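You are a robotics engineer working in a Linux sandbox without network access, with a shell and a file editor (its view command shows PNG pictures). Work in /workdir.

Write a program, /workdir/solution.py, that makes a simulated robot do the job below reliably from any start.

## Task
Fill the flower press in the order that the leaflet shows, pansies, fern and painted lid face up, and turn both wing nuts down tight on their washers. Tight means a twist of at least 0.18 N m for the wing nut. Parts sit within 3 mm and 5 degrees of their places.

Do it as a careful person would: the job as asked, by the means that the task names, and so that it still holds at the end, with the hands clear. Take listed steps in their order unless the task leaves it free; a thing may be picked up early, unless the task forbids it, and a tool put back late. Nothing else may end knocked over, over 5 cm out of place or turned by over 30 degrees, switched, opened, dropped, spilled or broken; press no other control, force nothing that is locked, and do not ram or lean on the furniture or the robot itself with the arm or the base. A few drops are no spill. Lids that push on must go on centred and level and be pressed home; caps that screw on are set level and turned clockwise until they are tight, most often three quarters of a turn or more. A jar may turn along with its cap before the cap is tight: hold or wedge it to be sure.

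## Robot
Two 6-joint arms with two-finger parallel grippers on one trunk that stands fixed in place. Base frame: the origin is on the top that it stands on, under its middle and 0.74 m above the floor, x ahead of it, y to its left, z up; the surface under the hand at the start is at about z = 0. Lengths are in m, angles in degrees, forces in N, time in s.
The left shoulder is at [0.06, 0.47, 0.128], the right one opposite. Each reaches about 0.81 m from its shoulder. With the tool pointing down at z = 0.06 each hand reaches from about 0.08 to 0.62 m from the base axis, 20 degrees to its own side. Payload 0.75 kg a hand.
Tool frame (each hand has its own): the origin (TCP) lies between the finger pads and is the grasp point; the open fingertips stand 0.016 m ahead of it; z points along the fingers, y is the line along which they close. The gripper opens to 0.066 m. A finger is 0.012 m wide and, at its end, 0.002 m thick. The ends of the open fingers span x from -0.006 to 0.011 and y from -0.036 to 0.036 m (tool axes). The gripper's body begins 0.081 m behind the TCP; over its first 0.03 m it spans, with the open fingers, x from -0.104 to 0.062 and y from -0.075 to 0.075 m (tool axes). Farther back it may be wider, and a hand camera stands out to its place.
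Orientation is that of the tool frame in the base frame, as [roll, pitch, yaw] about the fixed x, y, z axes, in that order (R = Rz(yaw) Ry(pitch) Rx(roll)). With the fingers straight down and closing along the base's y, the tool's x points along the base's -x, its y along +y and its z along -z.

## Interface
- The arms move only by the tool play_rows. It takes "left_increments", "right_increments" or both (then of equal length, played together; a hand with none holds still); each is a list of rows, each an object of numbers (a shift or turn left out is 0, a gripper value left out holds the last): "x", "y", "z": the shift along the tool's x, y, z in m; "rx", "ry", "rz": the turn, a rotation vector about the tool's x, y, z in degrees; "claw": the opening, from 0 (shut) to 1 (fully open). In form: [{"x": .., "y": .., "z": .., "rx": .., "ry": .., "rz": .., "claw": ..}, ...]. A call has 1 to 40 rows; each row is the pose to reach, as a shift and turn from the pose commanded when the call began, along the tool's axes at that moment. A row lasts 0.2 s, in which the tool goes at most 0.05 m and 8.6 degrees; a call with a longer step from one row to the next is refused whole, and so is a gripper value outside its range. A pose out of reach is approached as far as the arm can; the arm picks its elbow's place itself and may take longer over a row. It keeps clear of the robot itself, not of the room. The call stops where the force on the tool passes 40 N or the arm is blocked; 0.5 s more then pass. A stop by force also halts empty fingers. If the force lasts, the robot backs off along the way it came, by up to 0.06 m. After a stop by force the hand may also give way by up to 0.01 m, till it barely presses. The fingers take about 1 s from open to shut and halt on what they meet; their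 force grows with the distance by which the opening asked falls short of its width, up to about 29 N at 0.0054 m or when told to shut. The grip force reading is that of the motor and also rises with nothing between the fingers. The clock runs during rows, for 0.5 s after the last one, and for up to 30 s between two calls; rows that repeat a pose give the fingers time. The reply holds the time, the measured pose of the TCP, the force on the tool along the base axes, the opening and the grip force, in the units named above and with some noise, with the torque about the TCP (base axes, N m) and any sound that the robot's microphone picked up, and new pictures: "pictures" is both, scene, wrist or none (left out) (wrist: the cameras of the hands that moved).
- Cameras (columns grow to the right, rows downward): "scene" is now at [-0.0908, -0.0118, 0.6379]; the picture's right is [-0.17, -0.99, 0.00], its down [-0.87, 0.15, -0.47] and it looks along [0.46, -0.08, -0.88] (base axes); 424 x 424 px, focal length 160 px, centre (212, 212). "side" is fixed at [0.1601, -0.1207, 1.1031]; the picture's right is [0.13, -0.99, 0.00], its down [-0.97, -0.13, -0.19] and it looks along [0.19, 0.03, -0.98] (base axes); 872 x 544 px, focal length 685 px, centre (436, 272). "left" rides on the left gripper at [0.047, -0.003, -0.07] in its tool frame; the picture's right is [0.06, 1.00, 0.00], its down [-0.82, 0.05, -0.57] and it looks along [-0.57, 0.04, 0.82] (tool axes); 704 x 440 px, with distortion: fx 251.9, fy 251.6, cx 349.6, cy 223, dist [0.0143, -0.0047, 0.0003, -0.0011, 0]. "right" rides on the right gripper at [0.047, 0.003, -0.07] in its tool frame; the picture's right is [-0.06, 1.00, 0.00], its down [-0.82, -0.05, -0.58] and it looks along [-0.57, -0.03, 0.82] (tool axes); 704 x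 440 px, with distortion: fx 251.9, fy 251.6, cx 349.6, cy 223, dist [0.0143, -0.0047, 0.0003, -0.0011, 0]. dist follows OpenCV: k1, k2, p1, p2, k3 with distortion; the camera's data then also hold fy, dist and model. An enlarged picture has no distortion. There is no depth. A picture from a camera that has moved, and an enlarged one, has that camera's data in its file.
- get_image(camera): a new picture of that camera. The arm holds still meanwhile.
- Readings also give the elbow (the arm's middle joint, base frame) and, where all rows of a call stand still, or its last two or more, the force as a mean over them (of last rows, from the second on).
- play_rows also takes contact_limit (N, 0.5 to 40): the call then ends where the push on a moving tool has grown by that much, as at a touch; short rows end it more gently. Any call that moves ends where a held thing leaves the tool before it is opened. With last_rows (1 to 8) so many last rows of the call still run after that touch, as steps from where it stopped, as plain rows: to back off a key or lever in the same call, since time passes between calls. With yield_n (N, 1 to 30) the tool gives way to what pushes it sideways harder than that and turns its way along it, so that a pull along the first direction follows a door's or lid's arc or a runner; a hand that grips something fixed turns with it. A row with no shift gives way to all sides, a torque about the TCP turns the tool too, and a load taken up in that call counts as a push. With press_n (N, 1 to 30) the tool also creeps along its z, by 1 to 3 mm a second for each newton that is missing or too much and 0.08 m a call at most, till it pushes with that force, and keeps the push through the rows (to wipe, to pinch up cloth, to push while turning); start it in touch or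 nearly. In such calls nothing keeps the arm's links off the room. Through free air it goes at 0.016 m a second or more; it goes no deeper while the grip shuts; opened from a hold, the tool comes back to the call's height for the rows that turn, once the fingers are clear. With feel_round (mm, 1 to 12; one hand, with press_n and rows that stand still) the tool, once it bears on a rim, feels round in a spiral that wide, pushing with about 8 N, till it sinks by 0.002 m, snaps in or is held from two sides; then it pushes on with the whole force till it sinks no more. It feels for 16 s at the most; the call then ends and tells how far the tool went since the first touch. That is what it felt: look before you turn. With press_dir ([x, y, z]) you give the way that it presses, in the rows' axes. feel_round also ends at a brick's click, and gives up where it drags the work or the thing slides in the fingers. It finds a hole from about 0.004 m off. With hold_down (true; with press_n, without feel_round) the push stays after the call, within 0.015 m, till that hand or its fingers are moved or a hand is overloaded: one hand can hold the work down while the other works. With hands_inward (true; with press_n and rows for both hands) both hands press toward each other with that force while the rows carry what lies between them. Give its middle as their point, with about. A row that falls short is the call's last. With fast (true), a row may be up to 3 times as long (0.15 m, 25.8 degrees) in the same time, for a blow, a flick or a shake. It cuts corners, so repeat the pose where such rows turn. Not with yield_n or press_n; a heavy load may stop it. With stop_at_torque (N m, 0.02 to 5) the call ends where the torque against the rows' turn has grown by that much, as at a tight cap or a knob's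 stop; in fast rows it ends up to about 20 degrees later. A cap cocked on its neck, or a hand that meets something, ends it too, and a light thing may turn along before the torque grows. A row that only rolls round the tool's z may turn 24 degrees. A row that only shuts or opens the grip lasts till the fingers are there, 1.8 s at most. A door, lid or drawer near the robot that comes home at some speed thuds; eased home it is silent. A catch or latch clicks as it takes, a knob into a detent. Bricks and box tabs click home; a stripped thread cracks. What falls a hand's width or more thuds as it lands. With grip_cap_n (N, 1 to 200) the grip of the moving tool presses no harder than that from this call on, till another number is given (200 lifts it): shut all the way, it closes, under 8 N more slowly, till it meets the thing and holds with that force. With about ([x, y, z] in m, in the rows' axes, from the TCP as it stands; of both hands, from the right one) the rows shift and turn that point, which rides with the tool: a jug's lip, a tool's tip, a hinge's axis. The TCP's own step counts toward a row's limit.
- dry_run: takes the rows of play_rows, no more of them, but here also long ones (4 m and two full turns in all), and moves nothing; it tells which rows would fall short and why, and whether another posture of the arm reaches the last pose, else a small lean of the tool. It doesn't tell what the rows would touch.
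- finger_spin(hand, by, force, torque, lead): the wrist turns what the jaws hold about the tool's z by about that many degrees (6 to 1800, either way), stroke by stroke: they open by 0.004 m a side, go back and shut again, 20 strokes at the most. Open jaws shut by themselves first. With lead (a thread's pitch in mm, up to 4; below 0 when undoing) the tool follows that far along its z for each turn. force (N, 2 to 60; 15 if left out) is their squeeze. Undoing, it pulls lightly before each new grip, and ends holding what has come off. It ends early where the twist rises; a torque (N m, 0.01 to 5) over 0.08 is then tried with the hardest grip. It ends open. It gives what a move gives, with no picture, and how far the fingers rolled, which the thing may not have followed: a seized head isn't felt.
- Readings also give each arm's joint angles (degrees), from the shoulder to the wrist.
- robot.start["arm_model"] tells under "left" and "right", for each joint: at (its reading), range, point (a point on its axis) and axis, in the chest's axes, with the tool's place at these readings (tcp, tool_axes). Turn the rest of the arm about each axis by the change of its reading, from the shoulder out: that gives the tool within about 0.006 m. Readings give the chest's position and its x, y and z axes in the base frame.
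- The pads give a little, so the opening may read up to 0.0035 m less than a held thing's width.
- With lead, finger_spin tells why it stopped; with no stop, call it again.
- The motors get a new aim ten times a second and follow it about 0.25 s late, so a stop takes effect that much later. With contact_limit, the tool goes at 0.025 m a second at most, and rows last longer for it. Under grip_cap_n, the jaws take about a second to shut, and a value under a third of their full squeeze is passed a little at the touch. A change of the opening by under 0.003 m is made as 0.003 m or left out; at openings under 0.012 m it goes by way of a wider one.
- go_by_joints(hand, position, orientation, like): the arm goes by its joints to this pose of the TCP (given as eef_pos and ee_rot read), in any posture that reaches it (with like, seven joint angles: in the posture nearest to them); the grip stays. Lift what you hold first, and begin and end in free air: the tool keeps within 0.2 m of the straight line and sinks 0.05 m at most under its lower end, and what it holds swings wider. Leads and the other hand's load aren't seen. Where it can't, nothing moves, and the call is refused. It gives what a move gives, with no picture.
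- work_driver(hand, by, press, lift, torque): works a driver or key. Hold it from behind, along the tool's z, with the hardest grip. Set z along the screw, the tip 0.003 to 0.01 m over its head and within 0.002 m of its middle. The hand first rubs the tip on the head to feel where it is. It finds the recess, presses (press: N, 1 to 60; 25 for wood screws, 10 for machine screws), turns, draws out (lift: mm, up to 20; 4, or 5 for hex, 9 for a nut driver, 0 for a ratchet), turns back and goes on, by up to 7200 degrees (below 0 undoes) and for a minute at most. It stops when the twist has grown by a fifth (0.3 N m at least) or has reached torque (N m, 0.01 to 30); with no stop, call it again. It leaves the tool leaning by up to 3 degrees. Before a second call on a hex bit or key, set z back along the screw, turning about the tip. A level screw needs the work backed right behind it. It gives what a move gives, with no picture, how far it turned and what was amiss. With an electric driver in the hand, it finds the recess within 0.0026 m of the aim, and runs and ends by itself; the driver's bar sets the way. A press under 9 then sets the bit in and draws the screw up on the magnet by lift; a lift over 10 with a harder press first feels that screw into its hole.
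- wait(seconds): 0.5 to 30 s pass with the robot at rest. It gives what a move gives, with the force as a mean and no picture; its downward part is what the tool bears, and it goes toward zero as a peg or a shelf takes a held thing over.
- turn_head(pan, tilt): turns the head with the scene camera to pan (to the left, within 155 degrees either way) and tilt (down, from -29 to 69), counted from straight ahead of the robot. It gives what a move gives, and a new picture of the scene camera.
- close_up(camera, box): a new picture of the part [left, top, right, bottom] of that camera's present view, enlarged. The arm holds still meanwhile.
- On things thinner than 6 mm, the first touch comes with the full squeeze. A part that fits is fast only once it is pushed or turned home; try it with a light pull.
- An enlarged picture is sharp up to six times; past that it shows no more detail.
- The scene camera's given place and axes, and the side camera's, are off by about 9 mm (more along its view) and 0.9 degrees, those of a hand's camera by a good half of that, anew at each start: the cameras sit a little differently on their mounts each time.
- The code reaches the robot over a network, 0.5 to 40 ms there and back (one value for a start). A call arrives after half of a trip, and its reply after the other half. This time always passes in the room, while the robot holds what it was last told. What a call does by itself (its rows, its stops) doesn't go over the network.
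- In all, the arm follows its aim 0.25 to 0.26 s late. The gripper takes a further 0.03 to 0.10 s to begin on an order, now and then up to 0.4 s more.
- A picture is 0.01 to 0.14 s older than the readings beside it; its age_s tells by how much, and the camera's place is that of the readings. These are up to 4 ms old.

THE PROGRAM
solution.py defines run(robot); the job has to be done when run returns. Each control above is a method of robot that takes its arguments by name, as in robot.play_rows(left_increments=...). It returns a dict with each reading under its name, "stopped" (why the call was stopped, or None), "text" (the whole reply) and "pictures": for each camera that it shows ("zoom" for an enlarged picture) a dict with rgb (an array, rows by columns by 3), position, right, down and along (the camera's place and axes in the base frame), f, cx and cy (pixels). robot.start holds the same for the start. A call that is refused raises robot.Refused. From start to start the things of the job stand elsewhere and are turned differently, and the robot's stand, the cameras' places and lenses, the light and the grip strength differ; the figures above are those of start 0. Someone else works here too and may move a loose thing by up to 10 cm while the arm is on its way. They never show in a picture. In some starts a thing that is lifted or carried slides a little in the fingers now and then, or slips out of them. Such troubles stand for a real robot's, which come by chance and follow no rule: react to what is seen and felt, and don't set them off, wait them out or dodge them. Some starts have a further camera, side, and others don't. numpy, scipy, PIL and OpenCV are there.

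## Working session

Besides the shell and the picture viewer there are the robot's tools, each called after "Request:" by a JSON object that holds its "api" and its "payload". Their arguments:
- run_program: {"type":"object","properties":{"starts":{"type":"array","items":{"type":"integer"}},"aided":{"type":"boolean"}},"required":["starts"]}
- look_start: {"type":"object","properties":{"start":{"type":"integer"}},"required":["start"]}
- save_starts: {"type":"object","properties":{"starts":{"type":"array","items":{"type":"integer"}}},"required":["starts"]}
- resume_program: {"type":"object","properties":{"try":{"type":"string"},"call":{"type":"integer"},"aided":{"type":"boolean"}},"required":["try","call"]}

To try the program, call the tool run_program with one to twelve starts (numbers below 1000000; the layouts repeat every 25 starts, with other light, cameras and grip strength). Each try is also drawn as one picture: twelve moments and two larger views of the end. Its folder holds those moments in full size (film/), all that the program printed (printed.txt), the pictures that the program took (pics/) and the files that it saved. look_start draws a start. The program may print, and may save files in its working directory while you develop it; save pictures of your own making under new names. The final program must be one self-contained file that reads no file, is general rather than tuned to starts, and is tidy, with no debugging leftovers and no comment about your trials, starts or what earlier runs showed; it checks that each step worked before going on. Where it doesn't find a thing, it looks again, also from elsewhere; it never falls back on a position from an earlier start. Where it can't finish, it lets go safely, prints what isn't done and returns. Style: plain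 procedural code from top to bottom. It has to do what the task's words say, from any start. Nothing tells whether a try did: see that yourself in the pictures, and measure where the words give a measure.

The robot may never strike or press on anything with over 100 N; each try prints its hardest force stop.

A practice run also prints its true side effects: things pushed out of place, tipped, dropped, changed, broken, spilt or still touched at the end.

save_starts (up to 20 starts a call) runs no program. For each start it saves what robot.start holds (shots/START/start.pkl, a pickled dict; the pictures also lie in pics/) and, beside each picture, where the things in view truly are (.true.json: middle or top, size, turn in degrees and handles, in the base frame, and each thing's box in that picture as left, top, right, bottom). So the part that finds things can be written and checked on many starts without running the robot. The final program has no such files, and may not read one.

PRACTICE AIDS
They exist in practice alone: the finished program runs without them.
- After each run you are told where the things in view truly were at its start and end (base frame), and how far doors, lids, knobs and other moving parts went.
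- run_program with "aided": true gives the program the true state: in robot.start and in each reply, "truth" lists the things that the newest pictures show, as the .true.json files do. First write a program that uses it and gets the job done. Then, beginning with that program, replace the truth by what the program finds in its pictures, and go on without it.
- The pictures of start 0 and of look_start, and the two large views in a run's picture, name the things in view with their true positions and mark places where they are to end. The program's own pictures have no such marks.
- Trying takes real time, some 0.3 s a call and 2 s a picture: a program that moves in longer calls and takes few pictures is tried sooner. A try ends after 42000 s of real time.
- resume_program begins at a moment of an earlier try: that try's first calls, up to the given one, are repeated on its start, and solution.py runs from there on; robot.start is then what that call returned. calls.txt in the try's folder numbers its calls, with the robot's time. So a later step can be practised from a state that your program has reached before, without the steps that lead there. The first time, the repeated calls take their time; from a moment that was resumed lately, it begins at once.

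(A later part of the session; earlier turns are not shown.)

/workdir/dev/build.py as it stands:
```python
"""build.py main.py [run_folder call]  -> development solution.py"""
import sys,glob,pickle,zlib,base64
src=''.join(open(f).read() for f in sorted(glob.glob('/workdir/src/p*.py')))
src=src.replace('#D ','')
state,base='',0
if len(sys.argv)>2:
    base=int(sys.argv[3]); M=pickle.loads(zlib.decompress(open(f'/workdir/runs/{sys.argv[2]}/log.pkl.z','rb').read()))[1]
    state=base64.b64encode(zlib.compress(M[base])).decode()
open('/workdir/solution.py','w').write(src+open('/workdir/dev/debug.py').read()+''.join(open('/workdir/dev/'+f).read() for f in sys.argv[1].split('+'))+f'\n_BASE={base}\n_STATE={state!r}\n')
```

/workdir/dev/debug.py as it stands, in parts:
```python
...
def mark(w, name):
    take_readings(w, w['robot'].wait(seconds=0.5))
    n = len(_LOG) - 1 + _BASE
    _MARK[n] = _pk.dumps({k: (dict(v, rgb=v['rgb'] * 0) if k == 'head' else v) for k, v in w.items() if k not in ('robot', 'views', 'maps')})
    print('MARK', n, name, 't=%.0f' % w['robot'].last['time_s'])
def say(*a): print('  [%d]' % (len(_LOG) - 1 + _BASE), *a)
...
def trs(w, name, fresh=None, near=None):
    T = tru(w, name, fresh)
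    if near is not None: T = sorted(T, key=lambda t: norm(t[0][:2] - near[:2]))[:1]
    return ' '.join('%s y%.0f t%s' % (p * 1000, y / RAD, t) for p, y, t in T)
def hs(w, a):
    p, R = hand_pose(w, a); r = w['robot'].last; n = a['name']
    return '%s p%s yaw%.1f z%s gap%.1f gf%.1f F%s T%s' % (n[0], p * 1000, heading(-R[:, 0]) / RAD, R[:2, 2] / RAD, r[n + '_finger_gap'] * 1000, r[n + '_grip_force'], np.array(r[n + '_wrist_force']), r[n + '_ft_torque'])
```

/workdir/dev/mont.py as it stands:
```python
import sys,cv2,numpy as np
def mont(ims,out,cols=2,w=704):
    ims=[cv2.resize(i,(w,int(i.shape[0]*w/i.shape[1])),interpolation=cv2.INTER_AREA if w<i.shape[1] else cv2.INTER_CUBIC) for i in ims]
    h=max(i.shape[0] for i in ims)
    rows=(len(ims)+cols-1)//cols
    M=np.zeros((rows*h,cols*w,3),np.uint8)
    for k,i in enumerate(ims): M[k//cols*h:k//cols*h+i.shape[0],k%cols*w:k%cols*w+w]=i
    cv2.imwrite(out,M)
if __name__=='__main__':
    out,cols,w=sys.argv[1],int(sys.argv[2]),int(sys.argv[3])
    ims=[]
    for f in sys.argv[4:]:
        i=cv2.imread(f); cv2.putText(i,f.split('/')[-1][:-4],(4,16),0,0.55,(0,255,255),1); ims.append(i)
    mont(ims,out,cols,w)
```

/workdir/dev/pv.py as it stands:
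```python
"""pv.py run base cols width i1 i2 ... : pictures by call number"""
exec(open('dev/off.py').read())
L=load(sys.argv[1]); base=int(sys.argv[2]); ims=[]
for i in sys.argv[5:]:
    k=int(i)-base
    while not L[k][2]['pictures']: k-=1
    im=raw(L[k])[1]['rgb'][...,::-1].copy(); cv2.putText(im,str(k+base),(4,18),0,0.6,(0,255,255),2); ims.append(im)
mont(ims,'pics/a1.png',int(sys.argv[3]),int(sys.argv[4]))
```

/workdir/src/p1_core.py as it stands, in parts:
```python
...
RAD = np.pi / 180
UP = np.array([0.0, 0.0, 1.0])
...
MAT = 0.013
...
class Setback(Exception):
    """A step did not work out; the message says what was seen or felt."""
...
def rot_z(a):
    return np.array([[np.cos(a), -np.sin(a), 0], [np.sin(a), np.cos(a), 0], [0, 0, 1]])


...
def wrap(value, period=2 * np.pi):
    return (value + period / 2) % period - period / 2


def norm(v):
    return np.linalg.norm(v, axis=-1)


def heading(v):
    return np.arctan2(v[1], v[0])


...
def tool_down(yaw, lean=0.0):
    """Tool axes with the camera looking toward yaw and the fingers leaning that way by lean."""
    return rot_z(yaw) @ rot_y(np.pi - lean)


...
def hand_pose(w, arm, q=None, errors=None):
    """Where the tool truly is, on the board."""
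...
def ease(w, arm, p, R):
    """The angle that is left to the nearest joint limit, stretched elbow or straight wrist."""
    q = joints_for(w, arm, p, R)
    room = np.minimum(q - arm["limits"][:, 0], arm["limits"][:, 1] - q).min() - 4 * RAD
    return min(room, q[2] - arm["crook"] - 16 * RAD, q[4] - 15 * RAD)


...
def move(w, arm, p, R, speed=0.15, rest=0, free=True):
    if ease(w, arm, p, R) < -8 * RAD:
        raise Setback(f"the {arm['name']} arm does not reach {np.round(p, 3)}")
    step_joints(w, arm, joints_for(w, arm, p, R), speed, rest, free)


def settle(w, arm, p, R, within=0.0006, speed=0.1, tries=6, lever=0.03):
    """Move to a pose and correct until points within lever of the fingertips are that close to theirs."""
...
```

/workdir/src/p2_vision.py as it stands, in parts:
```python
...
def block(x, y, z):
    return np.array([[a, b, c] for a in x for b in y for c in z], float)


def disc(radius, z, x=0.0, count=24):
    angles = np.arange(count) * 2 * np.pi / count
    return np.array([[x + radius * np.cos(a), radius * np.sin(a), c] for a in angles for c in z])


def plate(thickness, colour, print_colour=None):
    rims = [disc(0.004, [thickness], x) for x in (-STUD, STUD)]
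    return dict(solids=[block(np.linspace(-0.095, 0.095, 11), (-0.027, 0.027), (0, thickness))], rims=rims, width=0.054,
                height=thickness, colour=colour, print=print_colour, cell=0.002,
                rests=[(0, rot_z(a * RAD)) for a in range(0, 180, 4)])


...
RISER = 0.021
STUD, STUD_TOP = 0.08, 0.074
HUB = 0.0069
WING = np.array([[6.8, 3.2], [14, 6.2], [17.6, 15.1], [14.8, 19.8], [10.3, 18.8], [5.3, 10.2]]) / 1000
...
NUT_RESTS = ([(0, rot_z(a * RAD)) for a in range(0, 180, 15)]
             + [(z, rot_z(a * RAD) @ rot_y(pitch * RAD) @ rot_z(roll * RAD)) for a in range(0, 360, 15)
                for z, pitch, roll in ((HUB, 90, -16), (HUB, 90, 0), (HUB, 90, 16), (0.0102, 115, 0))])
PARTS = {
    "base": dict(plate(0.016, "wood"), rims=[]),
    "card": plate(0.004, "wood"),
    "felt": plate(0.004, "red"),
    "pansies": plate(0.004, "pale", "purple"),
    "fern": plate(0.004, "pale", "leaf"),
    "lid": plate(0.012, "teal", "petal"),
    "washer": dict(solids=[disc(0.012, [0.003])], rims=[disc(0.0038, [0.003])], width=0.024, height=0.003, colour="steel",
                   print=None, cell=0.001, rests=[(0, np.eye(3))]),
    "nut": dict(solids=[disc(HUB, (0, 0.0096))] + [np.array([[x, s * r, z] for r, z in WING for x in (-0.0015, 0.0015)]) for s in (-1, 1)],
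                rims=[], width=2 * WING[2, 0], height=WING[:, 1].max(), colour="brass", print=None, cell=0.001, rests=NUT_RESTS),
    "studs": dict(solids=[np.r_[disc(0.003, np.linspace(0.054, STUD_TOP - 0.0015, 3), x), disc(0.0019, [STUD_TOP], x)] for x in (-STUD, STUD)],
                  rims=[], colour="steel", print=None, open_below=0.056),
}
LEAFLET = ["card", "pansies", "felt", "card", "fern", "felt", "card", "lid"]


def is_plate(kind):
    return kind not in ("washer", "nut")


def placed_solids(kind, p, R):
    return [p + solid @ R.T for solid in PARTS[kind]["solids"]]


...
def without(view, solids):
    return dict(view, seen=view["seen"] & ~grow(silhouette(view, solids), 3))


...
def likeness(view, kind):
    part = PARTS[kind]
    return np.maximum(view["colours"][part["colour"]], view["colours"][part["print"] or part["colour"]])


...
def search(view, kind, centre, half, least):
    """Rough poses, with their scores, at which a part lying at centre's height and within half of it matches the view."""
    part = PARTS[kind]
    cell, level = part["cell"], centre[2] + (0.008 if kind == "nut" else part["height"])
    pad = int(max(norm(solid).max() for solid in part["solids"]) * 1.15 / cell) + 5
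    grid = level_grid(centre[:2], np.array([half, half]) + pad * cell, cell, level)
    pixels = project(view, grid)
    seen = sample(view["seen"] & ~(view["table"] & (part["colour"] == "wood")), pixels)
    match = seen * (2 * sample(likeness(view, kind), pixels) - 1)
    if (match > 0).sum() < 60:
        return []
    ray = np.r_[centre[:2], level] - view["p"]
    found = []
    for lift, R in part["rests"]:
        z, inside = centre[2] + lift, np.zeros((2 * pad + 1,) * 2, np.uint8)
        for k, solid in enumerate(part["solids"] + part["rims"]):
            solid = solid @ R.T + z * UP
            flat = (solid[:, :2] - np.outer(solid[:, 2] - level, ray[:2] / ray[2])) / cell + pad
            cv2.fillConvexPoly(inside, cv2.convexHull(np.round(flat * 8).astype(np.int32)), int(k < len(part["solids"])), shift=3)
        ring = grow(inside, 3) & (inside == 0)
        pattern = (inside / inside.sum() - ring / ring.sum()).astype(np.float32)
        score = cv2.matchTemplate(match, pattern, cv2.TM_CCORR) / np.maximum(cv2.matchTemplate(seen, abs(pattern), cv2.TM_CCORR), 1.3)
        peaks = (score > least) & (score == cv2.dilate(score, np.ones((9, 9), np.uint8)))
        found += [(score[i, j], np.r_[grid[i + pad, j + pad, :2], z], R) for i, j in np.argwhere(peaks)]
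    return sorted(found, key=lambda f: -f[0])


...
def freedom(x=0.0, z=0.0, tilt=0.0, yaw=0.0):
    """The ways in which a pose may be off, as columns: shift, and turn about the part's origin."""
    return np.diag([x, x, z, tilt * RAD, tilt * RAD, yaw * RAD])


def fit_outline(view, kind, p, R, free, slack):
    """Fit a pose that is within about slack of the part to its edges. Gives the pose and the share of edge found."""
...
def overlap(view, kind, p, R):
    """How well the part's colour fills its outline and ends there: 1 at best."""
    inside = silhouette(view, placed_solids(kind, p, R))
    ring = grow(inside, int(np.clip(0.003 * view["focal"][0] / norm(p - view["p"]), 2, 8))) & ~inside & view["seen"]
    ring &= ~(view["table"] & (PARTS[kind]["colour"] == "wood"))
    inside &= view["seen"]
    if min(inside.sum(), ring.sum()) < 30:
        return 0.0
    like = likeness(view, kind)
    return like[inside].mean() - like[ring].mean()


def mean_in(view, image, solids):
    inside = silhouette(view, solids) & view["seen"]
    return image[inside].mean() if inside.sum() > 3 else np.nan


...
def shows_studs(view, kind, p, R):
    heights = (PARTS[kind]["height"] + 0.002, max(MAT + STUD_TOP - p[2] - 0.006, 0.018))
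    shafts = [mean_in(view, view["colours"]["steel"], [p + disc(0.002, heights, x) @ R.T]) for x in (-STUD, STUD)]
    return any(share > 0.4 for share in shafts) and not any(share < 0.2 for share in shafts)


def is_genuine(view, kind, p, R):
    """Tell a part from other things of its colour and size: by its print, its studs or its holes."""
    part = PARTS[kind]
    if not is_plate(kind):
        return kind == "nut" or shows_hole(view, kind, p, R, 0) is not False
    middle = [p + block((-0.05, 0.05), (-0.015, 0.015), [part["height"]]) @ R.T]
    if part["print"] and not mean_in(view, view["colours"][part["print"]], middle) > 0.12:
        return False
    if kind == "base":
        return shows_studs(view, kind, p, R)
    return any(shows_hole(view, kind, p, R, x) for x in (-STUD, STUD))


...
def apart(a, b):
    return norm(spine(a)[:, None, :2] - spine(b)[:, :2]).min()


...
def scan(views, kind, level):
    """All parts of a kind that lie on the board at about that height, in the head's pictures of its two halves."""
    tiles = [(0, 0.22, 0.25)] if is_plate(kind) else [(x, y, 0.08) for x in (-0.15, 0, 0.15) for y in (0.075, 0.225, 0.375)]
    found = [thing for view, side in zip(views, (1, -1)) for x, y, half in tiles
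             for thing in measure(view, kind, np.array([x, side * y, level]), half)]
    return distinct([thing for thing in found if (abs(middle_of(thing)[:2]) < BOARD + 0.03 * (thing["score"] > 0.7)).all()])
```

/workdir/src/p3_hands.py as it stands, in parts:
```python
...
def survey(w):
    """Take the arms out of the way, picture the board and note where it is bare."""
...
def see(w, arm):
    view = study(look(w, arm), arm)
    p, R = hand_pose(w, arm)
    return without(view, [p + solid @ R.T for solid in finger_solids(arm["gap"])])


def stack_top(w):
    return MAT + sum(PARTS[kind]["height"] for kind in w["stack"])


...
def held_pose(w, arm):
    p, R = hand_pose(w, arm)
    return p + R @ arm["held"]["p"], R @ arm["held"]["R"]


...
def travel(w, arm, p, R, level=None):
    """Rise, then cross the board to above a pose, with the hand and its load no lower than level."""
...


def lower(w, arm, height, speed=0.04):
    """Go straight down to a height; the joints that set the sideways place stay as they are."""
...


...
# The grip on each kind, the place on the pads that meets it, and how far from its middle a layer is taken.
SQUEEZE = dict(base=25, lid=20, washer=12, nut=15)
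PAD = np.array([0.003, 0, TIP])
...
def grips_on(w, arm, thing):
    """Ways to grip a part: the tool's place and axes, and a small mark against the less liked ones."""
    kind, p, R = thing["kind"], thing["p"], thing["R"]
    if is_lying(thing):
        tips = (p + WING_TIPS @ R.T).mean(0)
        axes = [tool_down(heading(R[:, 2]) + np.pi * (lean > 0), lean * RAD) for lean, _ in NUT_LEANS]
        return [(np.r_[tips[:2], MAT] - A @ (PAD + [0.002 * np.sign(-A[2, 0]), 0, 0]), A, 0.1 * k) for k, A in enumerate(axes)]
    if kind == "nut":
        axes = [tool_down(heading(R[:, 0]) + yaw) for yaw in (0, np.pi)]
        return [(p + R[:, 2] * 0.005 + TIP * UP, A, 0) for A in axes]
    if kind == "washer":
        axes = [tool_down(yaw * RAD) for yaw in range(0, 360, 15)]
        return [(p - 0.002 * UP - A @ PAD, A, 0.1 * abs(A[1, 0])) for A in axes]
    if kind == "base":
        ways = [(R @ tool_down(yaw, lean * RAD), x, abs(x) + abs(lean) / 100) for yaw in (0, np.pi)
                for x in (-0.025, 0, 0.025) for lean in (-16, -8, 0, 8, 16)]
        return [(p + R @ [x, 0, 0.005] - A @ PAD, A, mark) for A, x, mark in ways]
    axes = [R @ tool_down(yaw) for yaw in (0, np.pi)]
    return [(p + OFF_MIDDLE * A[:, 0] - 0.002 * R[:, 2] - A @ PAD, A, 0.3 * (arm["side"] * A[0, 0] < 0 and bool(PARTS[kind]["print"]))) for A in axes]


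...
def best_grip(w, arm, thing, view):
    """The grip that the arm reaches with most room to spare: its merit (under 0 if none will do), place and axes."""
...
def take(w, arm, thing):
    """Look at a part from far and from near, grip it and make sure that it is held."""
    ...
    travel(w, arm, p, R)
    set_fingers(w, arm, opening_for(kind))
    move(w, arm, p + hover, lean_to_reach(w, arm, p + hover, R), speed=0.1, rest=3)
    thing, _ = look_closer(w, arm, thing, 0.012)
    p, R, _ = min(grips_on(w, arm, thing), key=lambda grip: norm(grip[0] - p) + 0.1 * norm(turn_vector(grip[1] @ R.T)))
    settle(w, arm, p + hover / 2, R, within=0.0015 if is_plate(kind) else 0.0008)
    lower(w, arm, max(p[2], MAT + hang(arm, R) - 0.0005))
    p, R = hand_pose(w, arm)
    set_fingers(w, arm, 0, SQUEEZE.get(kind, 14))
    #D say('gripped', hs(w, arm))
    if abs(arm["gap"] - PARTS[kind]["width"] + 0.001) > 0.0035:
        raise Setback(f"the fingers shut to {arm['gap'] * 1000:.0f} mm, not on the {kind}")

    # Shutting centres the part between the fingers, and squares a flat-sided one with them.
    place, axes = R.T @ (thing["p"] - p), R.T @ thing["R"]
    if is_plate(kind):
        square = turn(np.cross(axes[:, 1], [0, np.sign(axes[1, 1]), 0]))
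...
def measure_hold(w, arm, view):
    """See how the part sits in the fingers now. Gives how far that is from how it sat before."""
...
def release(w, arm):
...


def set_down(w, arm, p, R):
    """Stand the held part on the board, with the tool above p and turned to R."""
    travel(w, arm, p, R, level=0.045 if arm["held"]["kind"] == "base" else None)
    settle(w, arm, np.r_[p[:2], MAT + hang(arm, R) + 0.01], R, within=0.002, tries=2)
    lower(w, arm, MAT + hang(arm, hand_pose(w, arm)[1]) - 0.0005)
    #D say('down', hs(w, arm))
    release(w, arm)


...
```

```bash
cd /workdir && cat > src/p4_task.py <<'EOF'


# ---------------------------------------------------------------- the press

def top_layer(w):
    kind = w["stack"][-1]
    return kind, (stack_top(w) - PARTS[kind]["height"] - MAT) * UP


def find_press(w):
    """Find the press in the head's pictures by its top layer."""
    kind, lift = top_layer(w)
    found = [t for t in scan(w["views"], kind, MAT + lift[2])
             if kind == "lid" or shows_studs(w["views"][int(t["p"][1] < 0)], kind, t["p"], t["R"])]
    if not found:
        raise Setback("the head camera does not show the press")
    best = max(found, key=lambda t: t["score"] - (2 * norm(t["p"] - lift - w["press"]["p"]) if "press" in w else 0))
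    R = rot_z(np.pi / 2 + wrap(heading(best["R"][:, 0]) - np.pi / 2, np.pi))
    #D say('press', '%.2f' % best['score'], best['p'] * 1000, '%.1f' % (heading(R[:, 0]) / RAD), trs(w, 'base'))
    w["press"] = dict(kind="base", p=np.r_[best["p"][:2], MAT], R=R, score=best["score"])


def measure_press(w, arm, view):
    """Place the press by its top layer, and then exactly by its studs."""
    kind, lift = top_layer(w)
    if arm["held"]:
        view = without(view, placed_solids(arm["held"]["kind"], *held_pose(w, arm)))
    p, R, share = fit_outline(view, kind, w["press"]["p"] + lift, w["press"]["R"], freedom(x=0.004, yaw=3), 0.005)
    #D say('top %.2f' % share, p * 1000, '%.1f' % (heading(R[:, 0]) / RAD))
    p, R, share = fit_outline(view, "studs", p - lift, R, freedom(x=0.0015, yaw=1), 0.002)
    #D say('studs %.2f' % share, p * 1000, '%.1f' % (heading(R[:, 0]) / RAD), trs(w, 'base'))
    if share < 0.4:
        raise Setback("the hand's camera does not show the studs where they were")
    w["press"].update(p=p, R=R)


def work_place(w):
    """Where the press is to stand: along the near edge of the board, between the two arms."""
    return dict(kind="base", p=np.array([-0.145, -w["board"][0][1], MAT]), R=rot_z(np.pi / 2))


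def tool_pose(arm, p, R):
    """The pose of the tool that gives the held part this pose."""
    axes = R @ arm["held"]["R"].T
    return p - axes @ arm["held"]["p"], axes


def best_arm(w, thing):
    view = w["views"][int(thing["p"][1] < 0)]
    merit, arm = max(((best_grip(w, arm, thing, view)[0], arm) for arm in w["arms"]), key=lambda pair: pair[0])
    if merit < 0:
        raise Setback(f"neither hand can grip the {thing['kind']} where it lies")
    return arm


def move_press(w):
    arm, goal = best_arm(w, w["press"]), work_place(w)
    take(w, arm, w["press"])
    options = [tool_pose(arm, goal["p"], goal["R"] @ rot_z(yaw)) for yaw in (0, np.pi)]
    set_down(w, arm, *max(options, key=lambda pose: ease(w, arm, *pose)))
    w["press"] = goal


def loose(w, kind):
    """The parts of a kind that are not in the press, the surest first."""
    level = MAT if kind == "nut" else RISER
    return [thing for thing in scan(w["views"], kind, level) if apart(thing, w["press"]) > 0.03]


def bring_over(w, arm, x, options, aside):
    """Carry the held part to just above the studs, at x along the press and turned by one of the options."""
    def pose(yaw, height):
        return tool_pose(arm, w["press"]["p"] + w["press"]["R"] @ [x, 0, STUD_TOP + height], w["press"]["R"] @ rot_z(yaw))

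    yaw = min(options, key=lambda yaw: arm["side"] * -pose(yaw, 0)[1][1, 0])
    p, R = pose(yaw, 0.008)
    travel(w, arm, p + R @ aside, R)
    move(w, arm, p + R @ aside, R, rest=4)
    view = see(w, arm)
    measure_hold(w, arm, view)
    measure_press(w, arm, view)
    plate = is_plate(arm["held"]["kind"])
    ok = settle(w, arm, *pose(yaw, 0.005), within=0.0005, lever=0.11 if plate else 0.0, tries=8)
    #D say('over', ok, hs(w, arm), held_pose(w, arm)[0] * 1000, '%.1f' % (heading(held_pose(w, arm)[1][:, 0]) / RAD))


def slide_down(w, arm, height):
    """Lower the held part until its underside is at that height."""
    lower(w, arm, hand_pose(w, arm)[0][2] + height - held_pose(w, arm)[0][2])
    #D say('slid', hs(w, arm), held_pose(w, arm)[0] * 1000, '%.1f' % (heading(held_pose(w, arm)[1][:, 0]) / RAD))


def thread_on(w, arm, x, options, aside):
    kind = arm["held"]["kind"]
    for _ in range(3):
        bring_over(w, arm, x, options, aside)
        slide_down(w, arm, MAT + STUD_TOP - 0.008)
        moved = measure_hold(w, arm, see(w, arm))
        if moved < 0.0025 and held_pose(w, arm)[0][2] < MAT + STUD_TOP - 0.005:
            slide_down(w, arm, stack_top(w) + 0.003)
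            release(w, arm)
            return
    raise Setback(f"the {kind} does not go onto the studs")


def add_layer(w):
    kind = LEAFLET[len(w["stack"]) - 1]
    found = loose(w, kind)
    if not found:
        raise Setback(f"the head camera does not show a {kind}")
    thing = found[0]
    arm = best_arm(w, thing)
    take(w, arm, thing)
    thread_on(w, arm, 0, (0, np.pi), np.array([0, -0.05 * arm["side"], 0]))
    w["stack"].append(kind)
    #D see(w, arm); say('after', trs(w, dict(card='corr', lid='lid').get(kind, kind), near=w['press']['p']), '|', trs(w, 'base'))
EOF
cat > dev/e10.py <<'EOF'
def main(w, resumed):
    survey(w)
    w['stack'] = ['base']; w.pop('press', None)
    find_press(w)
    move_press(w)
    mark(w, 'moved')
    for k in range(2):
        survey(w); find_press(w)
        add_layer(w)
        mark(w, 'layer')
EOF
python3 - <<'EOF'
exec(open('/workdir/dev/off.py').read())
M=pickle.loads(zlib.decompress(open('/workdir/runs/014_start4/log.pkl.z','rb').read()))[1]
w=pickle.loads(M[97]); print(w['board'], w['arms'][0]['limits']/RAD, w['press'])
for s,yaw in((1,-90),(-1,90)): print(s, tool_down(yaw*RAD)@[0,0.05*s,0], -tool_down(yaw*RAD)[:,0])
EOF
```

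```text
(array([ 0.4, -0.1,  0. ]), array([[ 1., -0.,  0.],
       [ 0.,  1.,  0.],
       [ 0.,  0.,  1.]])) [[-175.  175.]
 [-104.   70.]
 [   2.  178.]
 [-175.  175.]
 [-105.  126.]
 [-175.  175.]] {'kind': 'base', 'p': array([ 0.1, -0. ,  0. ]), 'R': array([[-0.6, -0.8,  0. ],
       [ 0.8, -0.6,  0. ],
       [ 0. ,  0. ,  1. ]]), 'score': np.float32(0.9707014)}
1 [0.1 0.  0. ] [ 0. -1.  0.]
-1 [ 0.1 -0.   0. ] [0. 1. 0.]
```

```bash
cd /workdir && sed -i 's/np.array(\[0, -0.05 \* arm\["side"\], 0\])/np.array([0, 0.05 * arm["side"], 0])/' src/p4_task.py && python3 dev/build.py e10.py 014_start4 97 && python3 -m py_compile solution.py
```

```text
(no output)
```

Request:
{"api": "resume_program", "payload": {"try": "014_start4", "call": 97, "aided": true}}

```text
start 4: the program ran to its end; ended at 295 s after 69 calls; force stops 0; side effects: none; picture: runs/015_start4/film.png
truly, at the start (base frame, m): flower press base middle [0.435, -0.114, 0.05], turned -56.0 degrees; corrugated card middle [0.373, 0.04, 0.023], turned -179.0 degrees; pansy blotter middle [0.378, -0.356, 0.023], turned -179.0 degrees; felt pad middle [0.377, -0.272, 0.023], turned -179.0 degrees; corrugated card middle [0.371, 0.208, 0.023], turned -179.0 degrees; fern blotter middle [0.372, 0.124, 0.023], turned -179.0 degrees; felt pad middle [0.37, 0.292, 0.023], turned -179.0 degrees; corrugated card middle [0.381, -0.524, 0.023], turned -179.0 degrees; painted press lid middle [0.38, -0.44, 0.027], turned -179.0 degrees; thick washer middle [0.284, -0.022, 0.023], turned 91.0 degrees; thick washer middle [0.287, -0.212, 0.023], turned 91.0 degrees; wing nut middle [0.195, -0.116, 0.02], turned 2.0 degrees; wing nut middle [0.206, 0.017, 0.02], turned 20.0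 degrees; flower press project board middle [0.355, -0.116, 0.011], turned -89.0 degrees; flower press leaflet middle [0.675, -0.099, 0.133], turned -92.0 degrees; red cloth weight middle [0.663, 0.238, 0.05], turned 90.0 degrees
truly, at the end (base frame, m): flower press base middle [0.209, -0.007, 0.05], turned -89.0 degrees; corrugated card middle [0.209, -0.007, 0.032], turned 91.0 degrees; pansy blotter middle [0.378, -0.356, 0.023], turned -179.0 degrees; felt pad middle [0.377, -0.272, 0.023], turned -179.0 degrees; corrugated card middle [0.371, 0.208, 0.023], turned -179.0 degrees; fern blotter middle [0.372, 0.124, 0.023], turned -179.0 degrees; felt pad middle [0.37, 0.292, 0.023], turned -179.0 degrees; corrugated card middle [0.381, -0.524, 0.023], turned -179.0 degrees; painted press lid middle [0.38, -0.44, 0.027], turned -179.0 degrees; thick washer middle [0.284, -0.022, 0.023], turned 91.0 degrees; thick washer middle [0.287, -0.212, 0.023], turned 91.0 degrees; wing nut middle [0.224, -0.216, 0.023], turned 70.0 degrees; wing nut middle [0.216, 0.205, 0.023], turned 93.0 degrees; dress form middle [0.65, 0.62, 0.424], turned to -0.0 degrees (shut 0.0, open 360.0)
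truly, parts that move: dress form turns from 0 (shut) to 360 (open) degrees: -0 at the start, -0 to -0 on the way, -0 at the end
  [99] press 0.97 [85.9 -2.7  9.4] 123.8 [79.8  1.2 50. ] y-57 t0
  [103] closer base 0.98 [80.1  1.2 21. ] tilt 0 roll 0 [79.8  1.2 50. ] y-57 t0
  [109] closer base 0.98 [79.6  1.8 21. ] tilt 0 roll 0 [79.8  1.2 50. ] y-57 t0
  [117] gripped r p[ 92.4 -16.4  31.3] yaw123.4 z[-0.2 -0.5] gap53.6 gf22.0 F[-5.  -5.2  3. ] T[0.01, -0.24, 0.04]
  [122] down r p[-144.7   90.9   31.6] yaw90.2 z[-0.  -0.6] gap53.6 gf22.8 F[-0.4 -2.   1.6] T[0.03, -0.04, 0.0]
MARK 125 moved t=232
  [130] press 0.96 [-145.5  110.7   14.3] 90.5 [-144.8  112.2   50. ] y-90 t0
  [134] closer card 0.99 [ 20.3 155.9  23. ] tilt 0 roll 0 [ 19.8 156.   23. ] y-180 t0
  [139] closer card 0.99 [ 20.4 155.9  23. ] tilt 0 roll 0 [ 19.8 156.   23. ] y-180 t0
  [145] gripped l p[-13.  155.8  31.8] yaw-0.3 z[-0.5  0.2] gap53.2 gf13.5 F[-5.3  9.   1.4] T[-0.21, -0.06, 0.02]
  [150] hold 0.99 moved 3.2 [-33.5   0.   10.9] z [ 0.6 -0.2] at [-95.8 111.2  96.1]
  [150] top 0.93 [-144.7  112.2   13. ] 90.3
  [150] studs 0.80 [-144.4  112.7   13. ] 90.2 [-144.8  112.2   50. ] y-90 t0
  [152] over True l p[-144.4  145.9  102.9] yaw-89.7 z[-0.1  0.4] gap53.2 gf13.8 F[ 0.7 -3.2 -3.8] T[-0.27, -0.16, 0.0] [-144.3  112.5   91.7] -89.7
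  [153] slid l p[-144.9  145.2   91.1] yaw-90.0 z[-0.3  0.3] gap53.2 gf13.7 F[ 0.8 -1.5  3.3] T[0.29, 0.16, -0.01] [-144.9  111.7   80. ] -90.0
  [155] hold 0.97 moved 0.3 [-33.8  -0.   11. ] z [ 0.6 -0.2] at [-145.1  111.7   79.5]
  [156] slid l p[-144.9  144.2   46.3] yaw-89.9 z[-0.3  0.2] gap53.2 gf13.5 F[ 0.6 -1.8  9.6] T[0.33, 0.0, 0.04] [-145.   110.5   35.2] -89.9
  [160] after [-144.8  111.2   32. ] y90 t0 | [-144.8  111.2   50. ] y-90 t0
MARK 161 layer t=290
Traceback (most recent call last):
  File "solution.py", line 1292, in run
    main(w, bool(_STATE))
    ~~~~^^^^^^^^^^^^^^^^^
  File "solution.py", line 1331, in main
    survey(w); find_press(w)
               ~~~~~~~~~~^^^
  File "solution.py", line 1151, in find_press
    raise Setback("the head camera does not show the press")
<run_path>.Setback: the head camera does not show the press
```

```bash
cd /workdir && python3 dev/pv.py 015_start4 97 2 700 150 155 160 166 165 && ls runs/015_start4/pics | tail -5
```

```text
190_left.png
196_zoom.json
196_zoom.png
197_zoom.json
197_zoom.png
```

View /workdir/pics/a1.png

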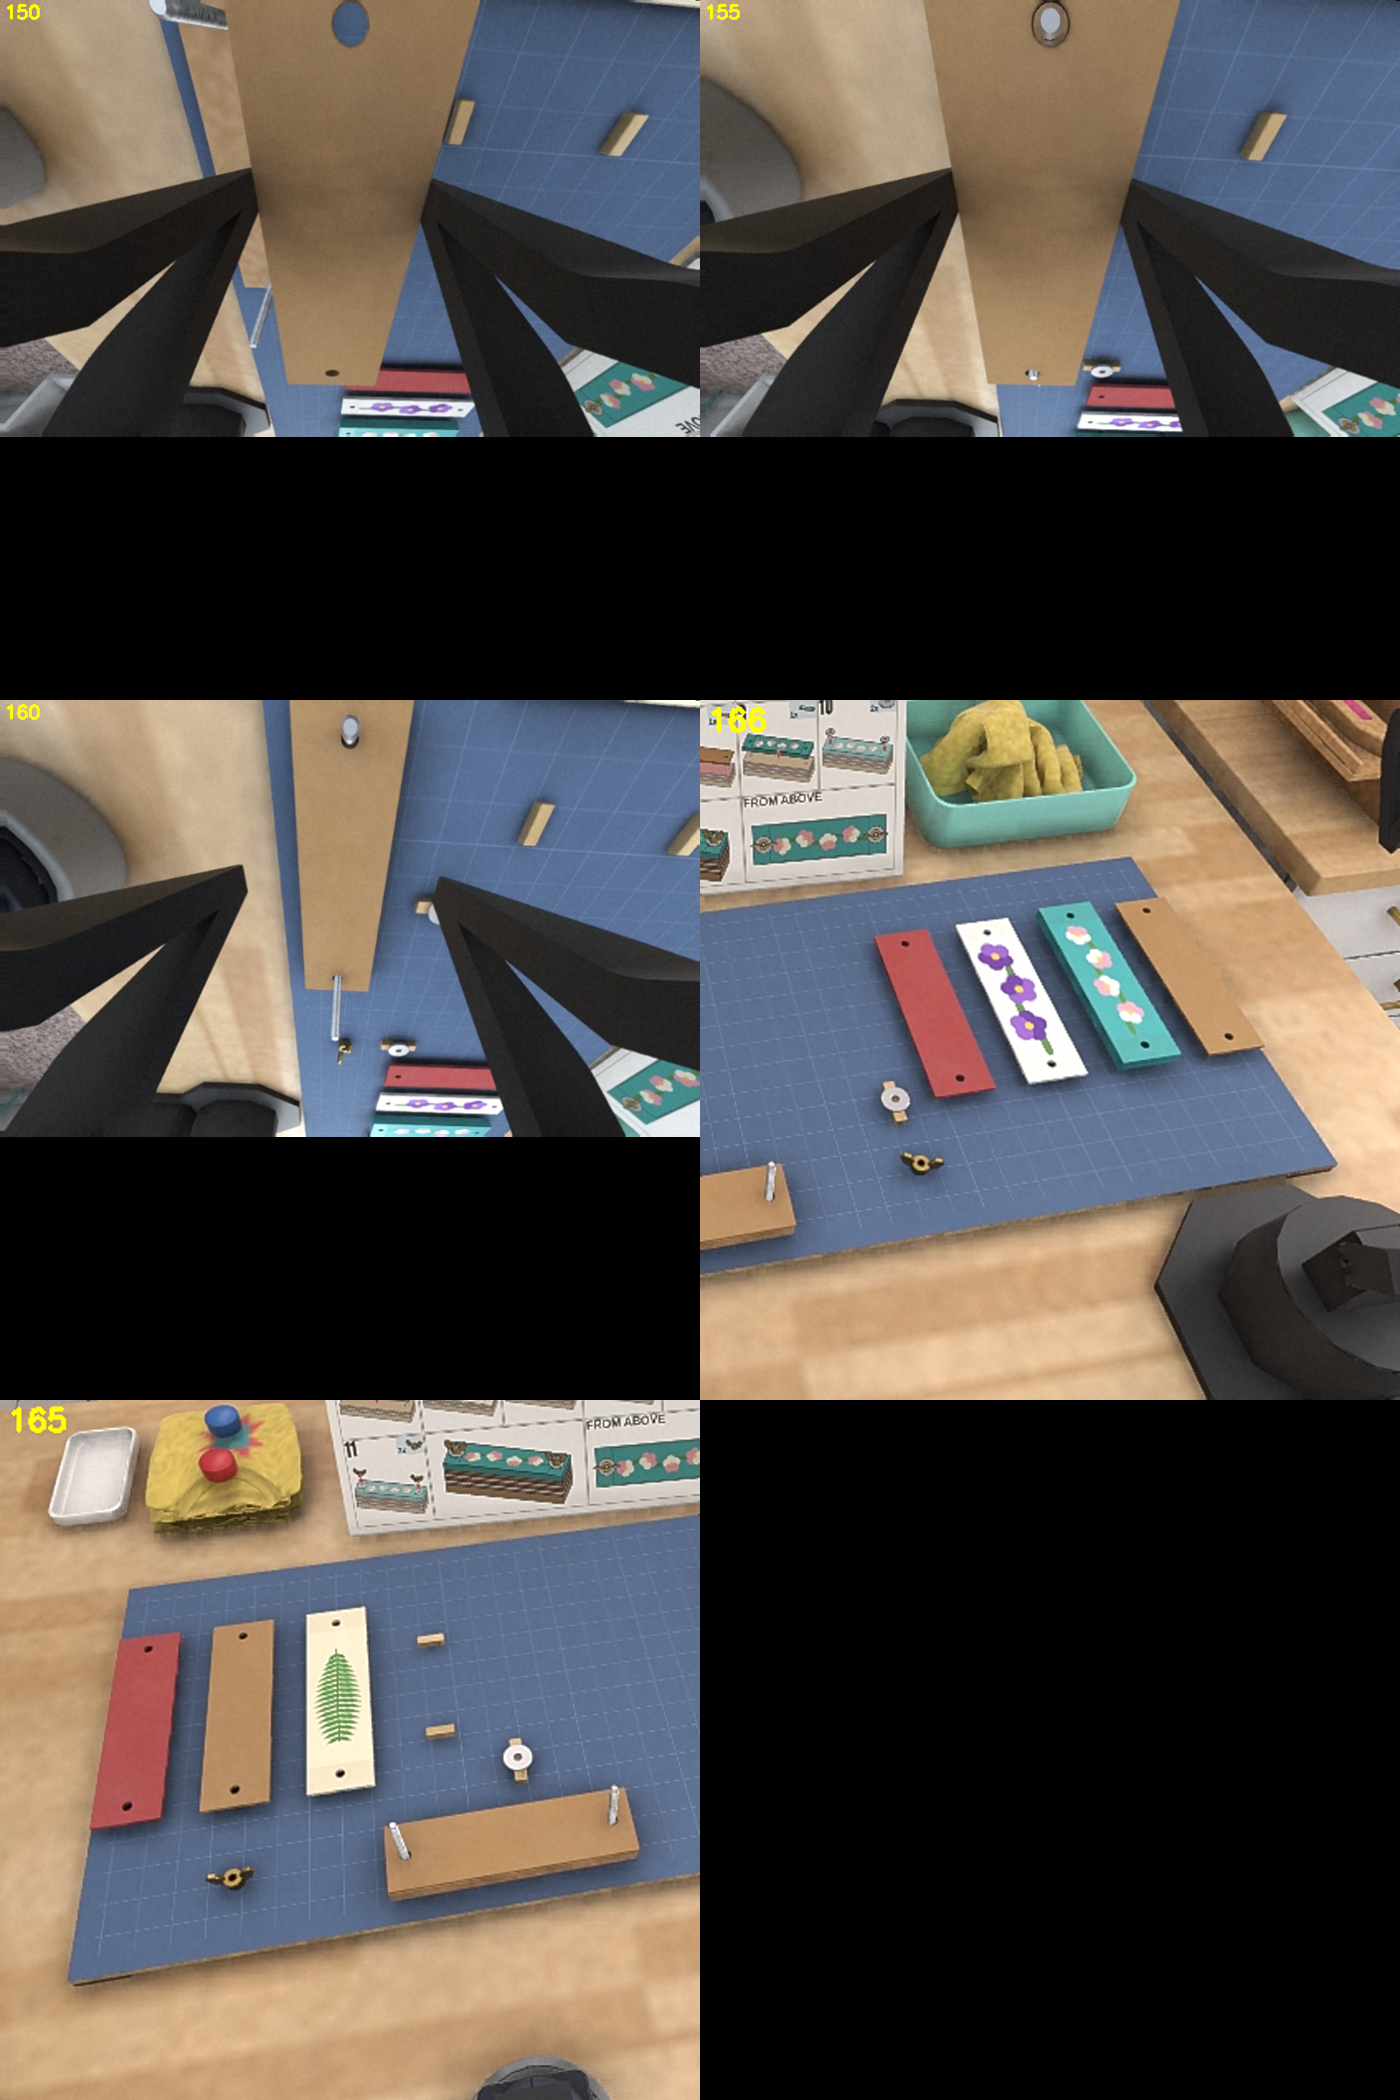

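```bash
cd /workdir && python3 - <<'EOF'
import re
p=open('src/p2_vision.py').read()
p=p.replace('''def plate(thickness, colour, print_colour=None):
    rims = [disc(0.004, [thickness], x) for x in (-STUD, STUD)]
    return dict(solids=[block(np.linspace(-0.095, 0.095, 11), (-0.027, 0.027), (0, thickness))], rims=rims, width=0.054,
                height=thickness, colour=colour, print=print_colour, cell=0.002,
                rests=[(0, rot_z(a * RAD)) for a in range(0, 180, 4)])
''','''def plate(thickness, *colours):
    rims = [disc(0.004, [thickness], x) for x in (-STUD, STUD)]
    return dict(solids=[block(np.linspace(-0.095, 0.095, 11), (-0.027, 0.027), (0, thickness))], rims=rims, width=0.054,
                height=thickness, colours=colours, cell=0.002, rests=[(0, rot_z(a * RAD)) for a in range(0, 180, 4)])
''')
a=p.index('PARTS = {'); b=p.index('def is_plate')
p=p[:a]+'''PARTS = {
    "base": dict(plate(0.016, "wood"), rims=[]),
    "card": plate(0.004, "wood"),
    "felt": plate(0.004, "red"),
    "pansies": plate(0.004, "pale", "purple"),
    "fern": plate(0.004, "pale", "leaf"),
    "lid": plate(0.012, "teal", "petal"),
    "washer": dict(solids=[disc(0.012, [0.003])], rims=[disc(0.0038, [0.003])], width=0.024, height=0.003, colours=("steel",),
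                   cell=0.001, rests=[(0, np.eye(3))]),
    "nut": dict(solids=[disc(HUB, (0, 0.0096))] + [np.array([[x, s * r, z] for r, z in WING for x in (-0.0015, 0.0015)]) for s in (-1, 1)],
                rims=[], width=2 * WING[2, 0], height=WING[:, 1].max(), colours=("brass",), cell=0.001, rests=NUT_RESTS),
    "studs": dict(solids=[np.r_[disc(0.003, np.linspace(0.054, STUD_TOP - 0.0015, 3), x), disc(0.0019, [STUD_TOP], x)] for x in (-STUD, STUD)],
                  rims=[], colours=("steel",), open_below=0.056),
}
PRINTS = dict(pansies="purple", fern="leaf", lid="petal")

# The layers in the leaflet's order, and the press as one body at each stage of its filling.
LEAFLET = ["card", "pansies", "felt", "card", "fern", "felt", "card", "lid"]
STAGES = ["base"] + [f"press filled to layer {n + 1}" for n in range(len(LEAFLET))]
for below, stage, layer in zip(STAGES, STAGES[1:], LEAFLET):
    PARTS[stage] = dict(plate(PARTS[below]["height"] + PARTS[layer]["height"], *{*PARTS[below]["colours"], *PARTS[layer]["colours"]}), rims=[])


'''+p[b:]
p=p.replace('''    part = PARTS[kind]
    return np.maximum(view["colours"][part["colour"]], view["colours"][part["print"] or part["colour"]])
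''','''    return np.max([view["colours"][colour] for colour in PARTS[kind]["colours"]], axis=0)
''')
p=p.replace('(part["colour"] == "wood")','("wood" in part["colours"])').replace('(PARTS[kind]["colour"] == "wood")','("wood" in PARTS[kind]["colours"])')
p=p.replace('''    if part["print"] and not mean_in(view, view["colours"][part["print"]], middle) > 0.12:
        return False
    if kind == "base":
        return shows_studs(view, kind, p, R)
''','''    if kind in PRINTS and not mean_in(view, view["colours"][PRINTS[kind]], middle) > 0.12:
        return False
    if kind in STAGES:
        return kind == STAGES[-1] or shows_studs(view, kind, p, R)
''')
open('src/p2_vision.py','w').write(p)
p=open('src/p3_hands.py').read()
p=p.replace('''    return MAT + sum(PARTS[kind]["height"] for kind in w["stack"])''','''    return MAT + PARTS[w["press"]["kind"]]["height"]''')
p=p.replace('''    if kind == "base":
        ways''','''    if kind in STAGES:
        ways''').replace('bool(PARTS[kind]["print"])','kind in PRINTS')
p=p.replace('SQUEEZE = dict(base=25, lid=20, washer=12, nut=15)','SQUEEZE = dict(card=14, felt=14, pansies=14, fern=14, lid=20, washer=12, nut=15)').replace('SQUEEZE.get(kind, 14)','SQUEEZE.get(kind, 25)')
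p=p.replace('arm["held"]["kind"] == "base" else','arm["held"]["kind"] in STAGES else')
open('src/p3_hands.py','w').write(p)
p=open('src/p4_task.py').read()
a=p.index('def top_layer'); b=p.index('def work_place')
p=p[:a]+'''def find_press(w):
    found = scan(w["views"], w["press"]["kind"], MAT)
    if not found:
        raise Setback("the head camera does not show the press")
    best = found[0]
    #D say('press', ['%.2f' % t['score'] for t in found], best['p'] * 1000, '%.1f' % (heading(best['R'][:, 0]) / RAD), trs(w, 'base'))
    w["press"].update(p=np.r_[best["p"][:2], MAT], R=rot_z(heading(best["R"][:, 0]) % np.pi))


def measure_press(w, arm, view):
    """Place the press by its body, and then exactly by its studs."""
    press = w["press"]
    if arm["held"]:
        view = without(view, placed_solids(arm["held"]["kind"], *held_pose(w, arm)))
    p, R, share = fit_outline(view, press["kind"], press["p"], press["R"], freedom(x=0.004, yaw=3), 0.005)
    #D say('body %.2f' % share, p * 1000, '%.1f' % (heading(R[:, 0]) / RAD))
    p, R, share = fit_outline(view, "studs", p, R, freedom(x=0.0015, yaw=1), 0.002)
    #D say('studs %.2f' % share, p * 1000, '%.1f' % (heading(R[:, 0]) / RAD), trs(w, 'base'))
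    if share < 0.4:
        raise Setback("the hand's camera does not show the studs where they were")
    press.update(p=p, R=R)


'''+p[b:]
p=p.replace('return dict(kind="base", p=np.array([-0.145','return dict(w["press"], p=np.array([-0.145')
a=p.index('def add_layer')
p=p[:a]+'''def add_layer(w):
    count = STAGES.index(w["press"]["kind"])
    kind = LEAFLET[count]
    found = loose(w, kind)
    if not found:
        raise Setback(f"the head camera does not show a {kind}")
    thing = found[0]
    arm = best_arm(w, thing)
    take(w, arm, thing)
    thread_on(w, arm, 0, (0, np.pi), np.array([0.02, 0.047 * arm["side"], 0]))
    view = see(w, arm)
    p, R, share = fit_outline(view, kind, w["press"]["p"] + (stack_top(w) - MAT) * UP, w["press"]["R"], freedom(0.003, 0.004, 2, 2), 0.004)
    #D say('seated %.2f %.2f' % (share, overlap(view, kind, p, R)), p * 1000, R[:2, 2] / RAD, trs(w, dict(card='corr', pansies='pansy').get(kind, kind), near=w['press']['p']), '|', trs(w, 'base'))
    w["press"]["kind"] = STAGES[count + 1]


def add_washer(w, arm):
    found = [t for t in loose(w, "washer") if t["score"] > 0.7]
    #D say('washers', [(round(t['score'], 2), t['p'] * 1000) for t in found])
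    thing = max(found, key=lambda t: arm["side"] * t["p"][1])
    take(w, arm, thing)
    thread_on(w, arm, STUD * arm["side"], np.arange(0, 360, 10) * RAD, np.array([0.03, 0.0, 0]))
    #D see(w, arm); say(trs(w, 'washer'))
'''
open('src/p4_task.py','w').write(p)
EOF
cat > dev/e10.py <<'EOF'
def main(w, resumed):
    w['press']['kind'] = STAGES[1]
    for k in range(7):
        survey(w); find_press(w)
        add_layer(w)
        mark(w, 'layer')
EOF
python3 dev/build.py e10.py 015_start4 161 && python3 -m py_compile solution.py
```

```text
(no output)
```

Request:
{"api": "resume_program", "payload": {"try": "015_start4", "call": 161, "aided": true}}

```text
start 4: the program ran to its end; ended at 472 s after 116 calls; force stops 0; side effects: none; picture: runs/016_start4/film.png
truly, at the start (base frame, m): flower press base middle [0.435, -0.114, 0.05], turned -56.0 degrees; corrugated card middle [0.373, 0.04, 0.023], turned -179.0 degrees; pansy blotter middle [0.378, -0.356, 0.023], turned -179.0 degrees; felt pad middle [0.377, -0.272, 0.023], turned -179.0 degrees; corrugated card middle [0.371, 0.208, 0.023], turned -179.0 degrees; fern blotter middle [0.372, 0.124, 0.023], turned -179.0 degrees; felt pad middle [0.37, 0.292, 0.023], turned -179.0 degrees; corrugated card middle [0.381, -0.524, 0.023], turned -179.0 degrees; painted press lid middle [0.38, -0.44, 0.027], turned -179.0 degrees; thick washer middle [0.284, -0.022, 0.023], turned 91.0 degrees; thick washer middle [0.287, -0.212, 0.023], turned 91.0 degrees; wing nut middle [0.195, -0.116, 0.02], turned 2.0 degrees; wing nut middle [0.206, 0.017, 0.02], turned 20.0 degrees; flower press project board middle [0.355, -0.116, 0.011], turned -89.0 degrees; flower press leaflet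 middle [0.675, -0.099, 0.133], turned -92.0 degrees; red cloth weight middle [0.663, 0.238, 0.05], turned 90.0 degrees
truly, at the end (base frame, m): flower press base middle [0.209, -0.007, 0.05], turned -89.0 degrees; corrugated card middle [0.209, -0.007, 0.032], turned 90.0 degrees; pansy blotter middle [0.209, -0.007, 0.036], turned -90.0 degrees; felt pad middle [0.209, -0.005, 0.04], turned -90.0 degrees; corrugated card middle [0.209, -0.007, 0.044], turned -90.0 degrees; fern blotter middle [0.372, 0.124, 0.023], turned -179.0 degrees; felt pad middle [0.37, 0.292, 0.023], turned -179.0 degrees; corrugated card middle [0.381, -0.524, 0.023], turned -179.0 degrees; painted press lid middle [0.38, -0.44, 0.027], turned -179.0 degrees; thick washer middle [0.284, -0.022, 0.023], turned 91.0 degrees; thick washer middle [0.287, -0.212, 0.023], turned 91.0 degrees; wing nut middle [0.224, -0.216, 0.023], turned 70.0 degrees; wing nut middle [0.216, 0.205, 0.023], turned 93.0 degrees; flower press project board middle [0.355, -0.116, 0.011], turned -89.0 degrees; red cloth weight middle [0.663, 0.238, 0.05], turned 90.0 degrees; folded baby t-shirt middle [0.696, 0.238, 0.03], turned 91.0 degrees
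truly, parts that move: dress form turns from 0 (shut) to 360 (open) degrees: -0 at the start, -0 to -0 on the way, -0 at the end
.31, 0.12, 0.0] [-144.8  112.2   77.8] 90.5
  [224] hold 0.95 moved 0.1 [-31.2  -0.4  13.9] z [1.1 0.3] at [-144.7  112.    77.5]
  [225] slid r p[-143.9   82.    54.4] yaw91.3 z[-0.4 -1.3] gap53.2 gf13.4 F[1.2 3.1 4.1] T[-0.26, 0.14, 0.0] [-144.3  112.9   39.7] 90.6
  [229] seated 0.89 0.96 [-144.3  112.8   36.9] [ 0.1 -0.1] [-144.8  112.2   40. ] y-90 t0 | [-144.8  111.2   50. ] y-90 t0
MARK 230 layer t=392
  [234] press ['0.95', '0.59'] [-145.4  110.4   16.4] 90.0 [-144.8  111.2   50. ] y-90 t0
  [239] closer card 0.99 [ 20.1 324.1  23. ] tilt 0 roll 0 [ 20.1 324.   23. ] y-180 t0
  [244] closer card 0.99 [ 20.2 324.   23. ] tilt 0 roll 0 [ 20.1 324.   23. ] y-180 t0
  [247] gripped l p[ 53.8 323.9  33.8] yaw-179.8 z[ 0.1 -0. ] gap53.2 gf11.7 F[ 4.6 -4.3 11.5] T[0.41, 0.29, -0.01]
  [252] hold 0.99 moved 1.1 [-33.8  -0.2  13.6] z [-0.  -0.2] at [-98.6 131.6  94.6]
  [252] body 0.92 [-144.1  112.6   13. ] 90.6
  [252] studs 0.77 [-144.3  111.9   13. ] 90.3 [-144.8  111.2   50. ] y-90 t0
  [253] over True l p[-144.4  145.9  104.8] yaw-89.2 z[-0.2 -0. ] gap53.2 gf11.7 F[-1.1  4.9  0.6] T[0.31, 0.08, -0.03] [-144.1  112.1   91.2] 90.5
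  [254] slid l p[-144.5  145.7   93.4] yaw-89.2 z[-0.2 -0.1] gap53.2 gf12.2 F[ 0.4 -0.9  4.4] T[0.33, 0.02, -0.06] [-144.2  111.9   79.9] 90.5
  [256] hold 0.92 moved 0.2 [-34.   -0.1  13.7] z [-0. -0.] at [-144.3  111.9   79.4]
  [257] slid l p[-144.3  144.9   58.1] yaw-89.2 z[-0.3 -0. ] gap53.2 gf11.8 F[ 0.6 -1.4  6.7] T[0.36, 0.01, 0.0] [-144.1  110.9   44.5] 90.5
  [261] seated 0.88 0.97 [-145.   111.4   41.3] [0.1 0.1] [-144.8  111.2   32. ] y89 t0 | [-144.8  111.2   50. ] y-90 t0
MARK 262 layer t=445
  [267] press ['0.97'] [-145.   110.1   15.9] 90.6 [-144.8  111.2   50. ] y-90 t0
  [272] closer fern 0.94 [ 20.1 240.   23. ] tilt 0 roll 0 [ 20. 240.  23.] y-180 t0
Traceback (most recent call last):
  File "solution.py", line 1299, in run
    main(w, bool(_STATE))
    ~~~~^^^^^^^^^^^^^^^^^
  File "solution.py", line 1335, in main
    add_layer(w)
    ~~~~~~~~~^^^
  File "solution.py", line 1244, in add_layer
    take(w, arm, thing)
    ~~~~^^^^^^^^^^^^^^^
  File "solution.py", line 1064, in take
    thing, _ = look_closer(w, arm, thing, 0.012)
               ~~~~~~~~~~~^^^^^^^^^^^^^^^^^^^^^^
  File "solution.py", line 1040, in look_closer
    raise Setback(f"the hand's camera does not show the {thing['kind']} where it was seen before")
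<run_path>.Setback: the hand's camera does not show the fern where it was seen before
```

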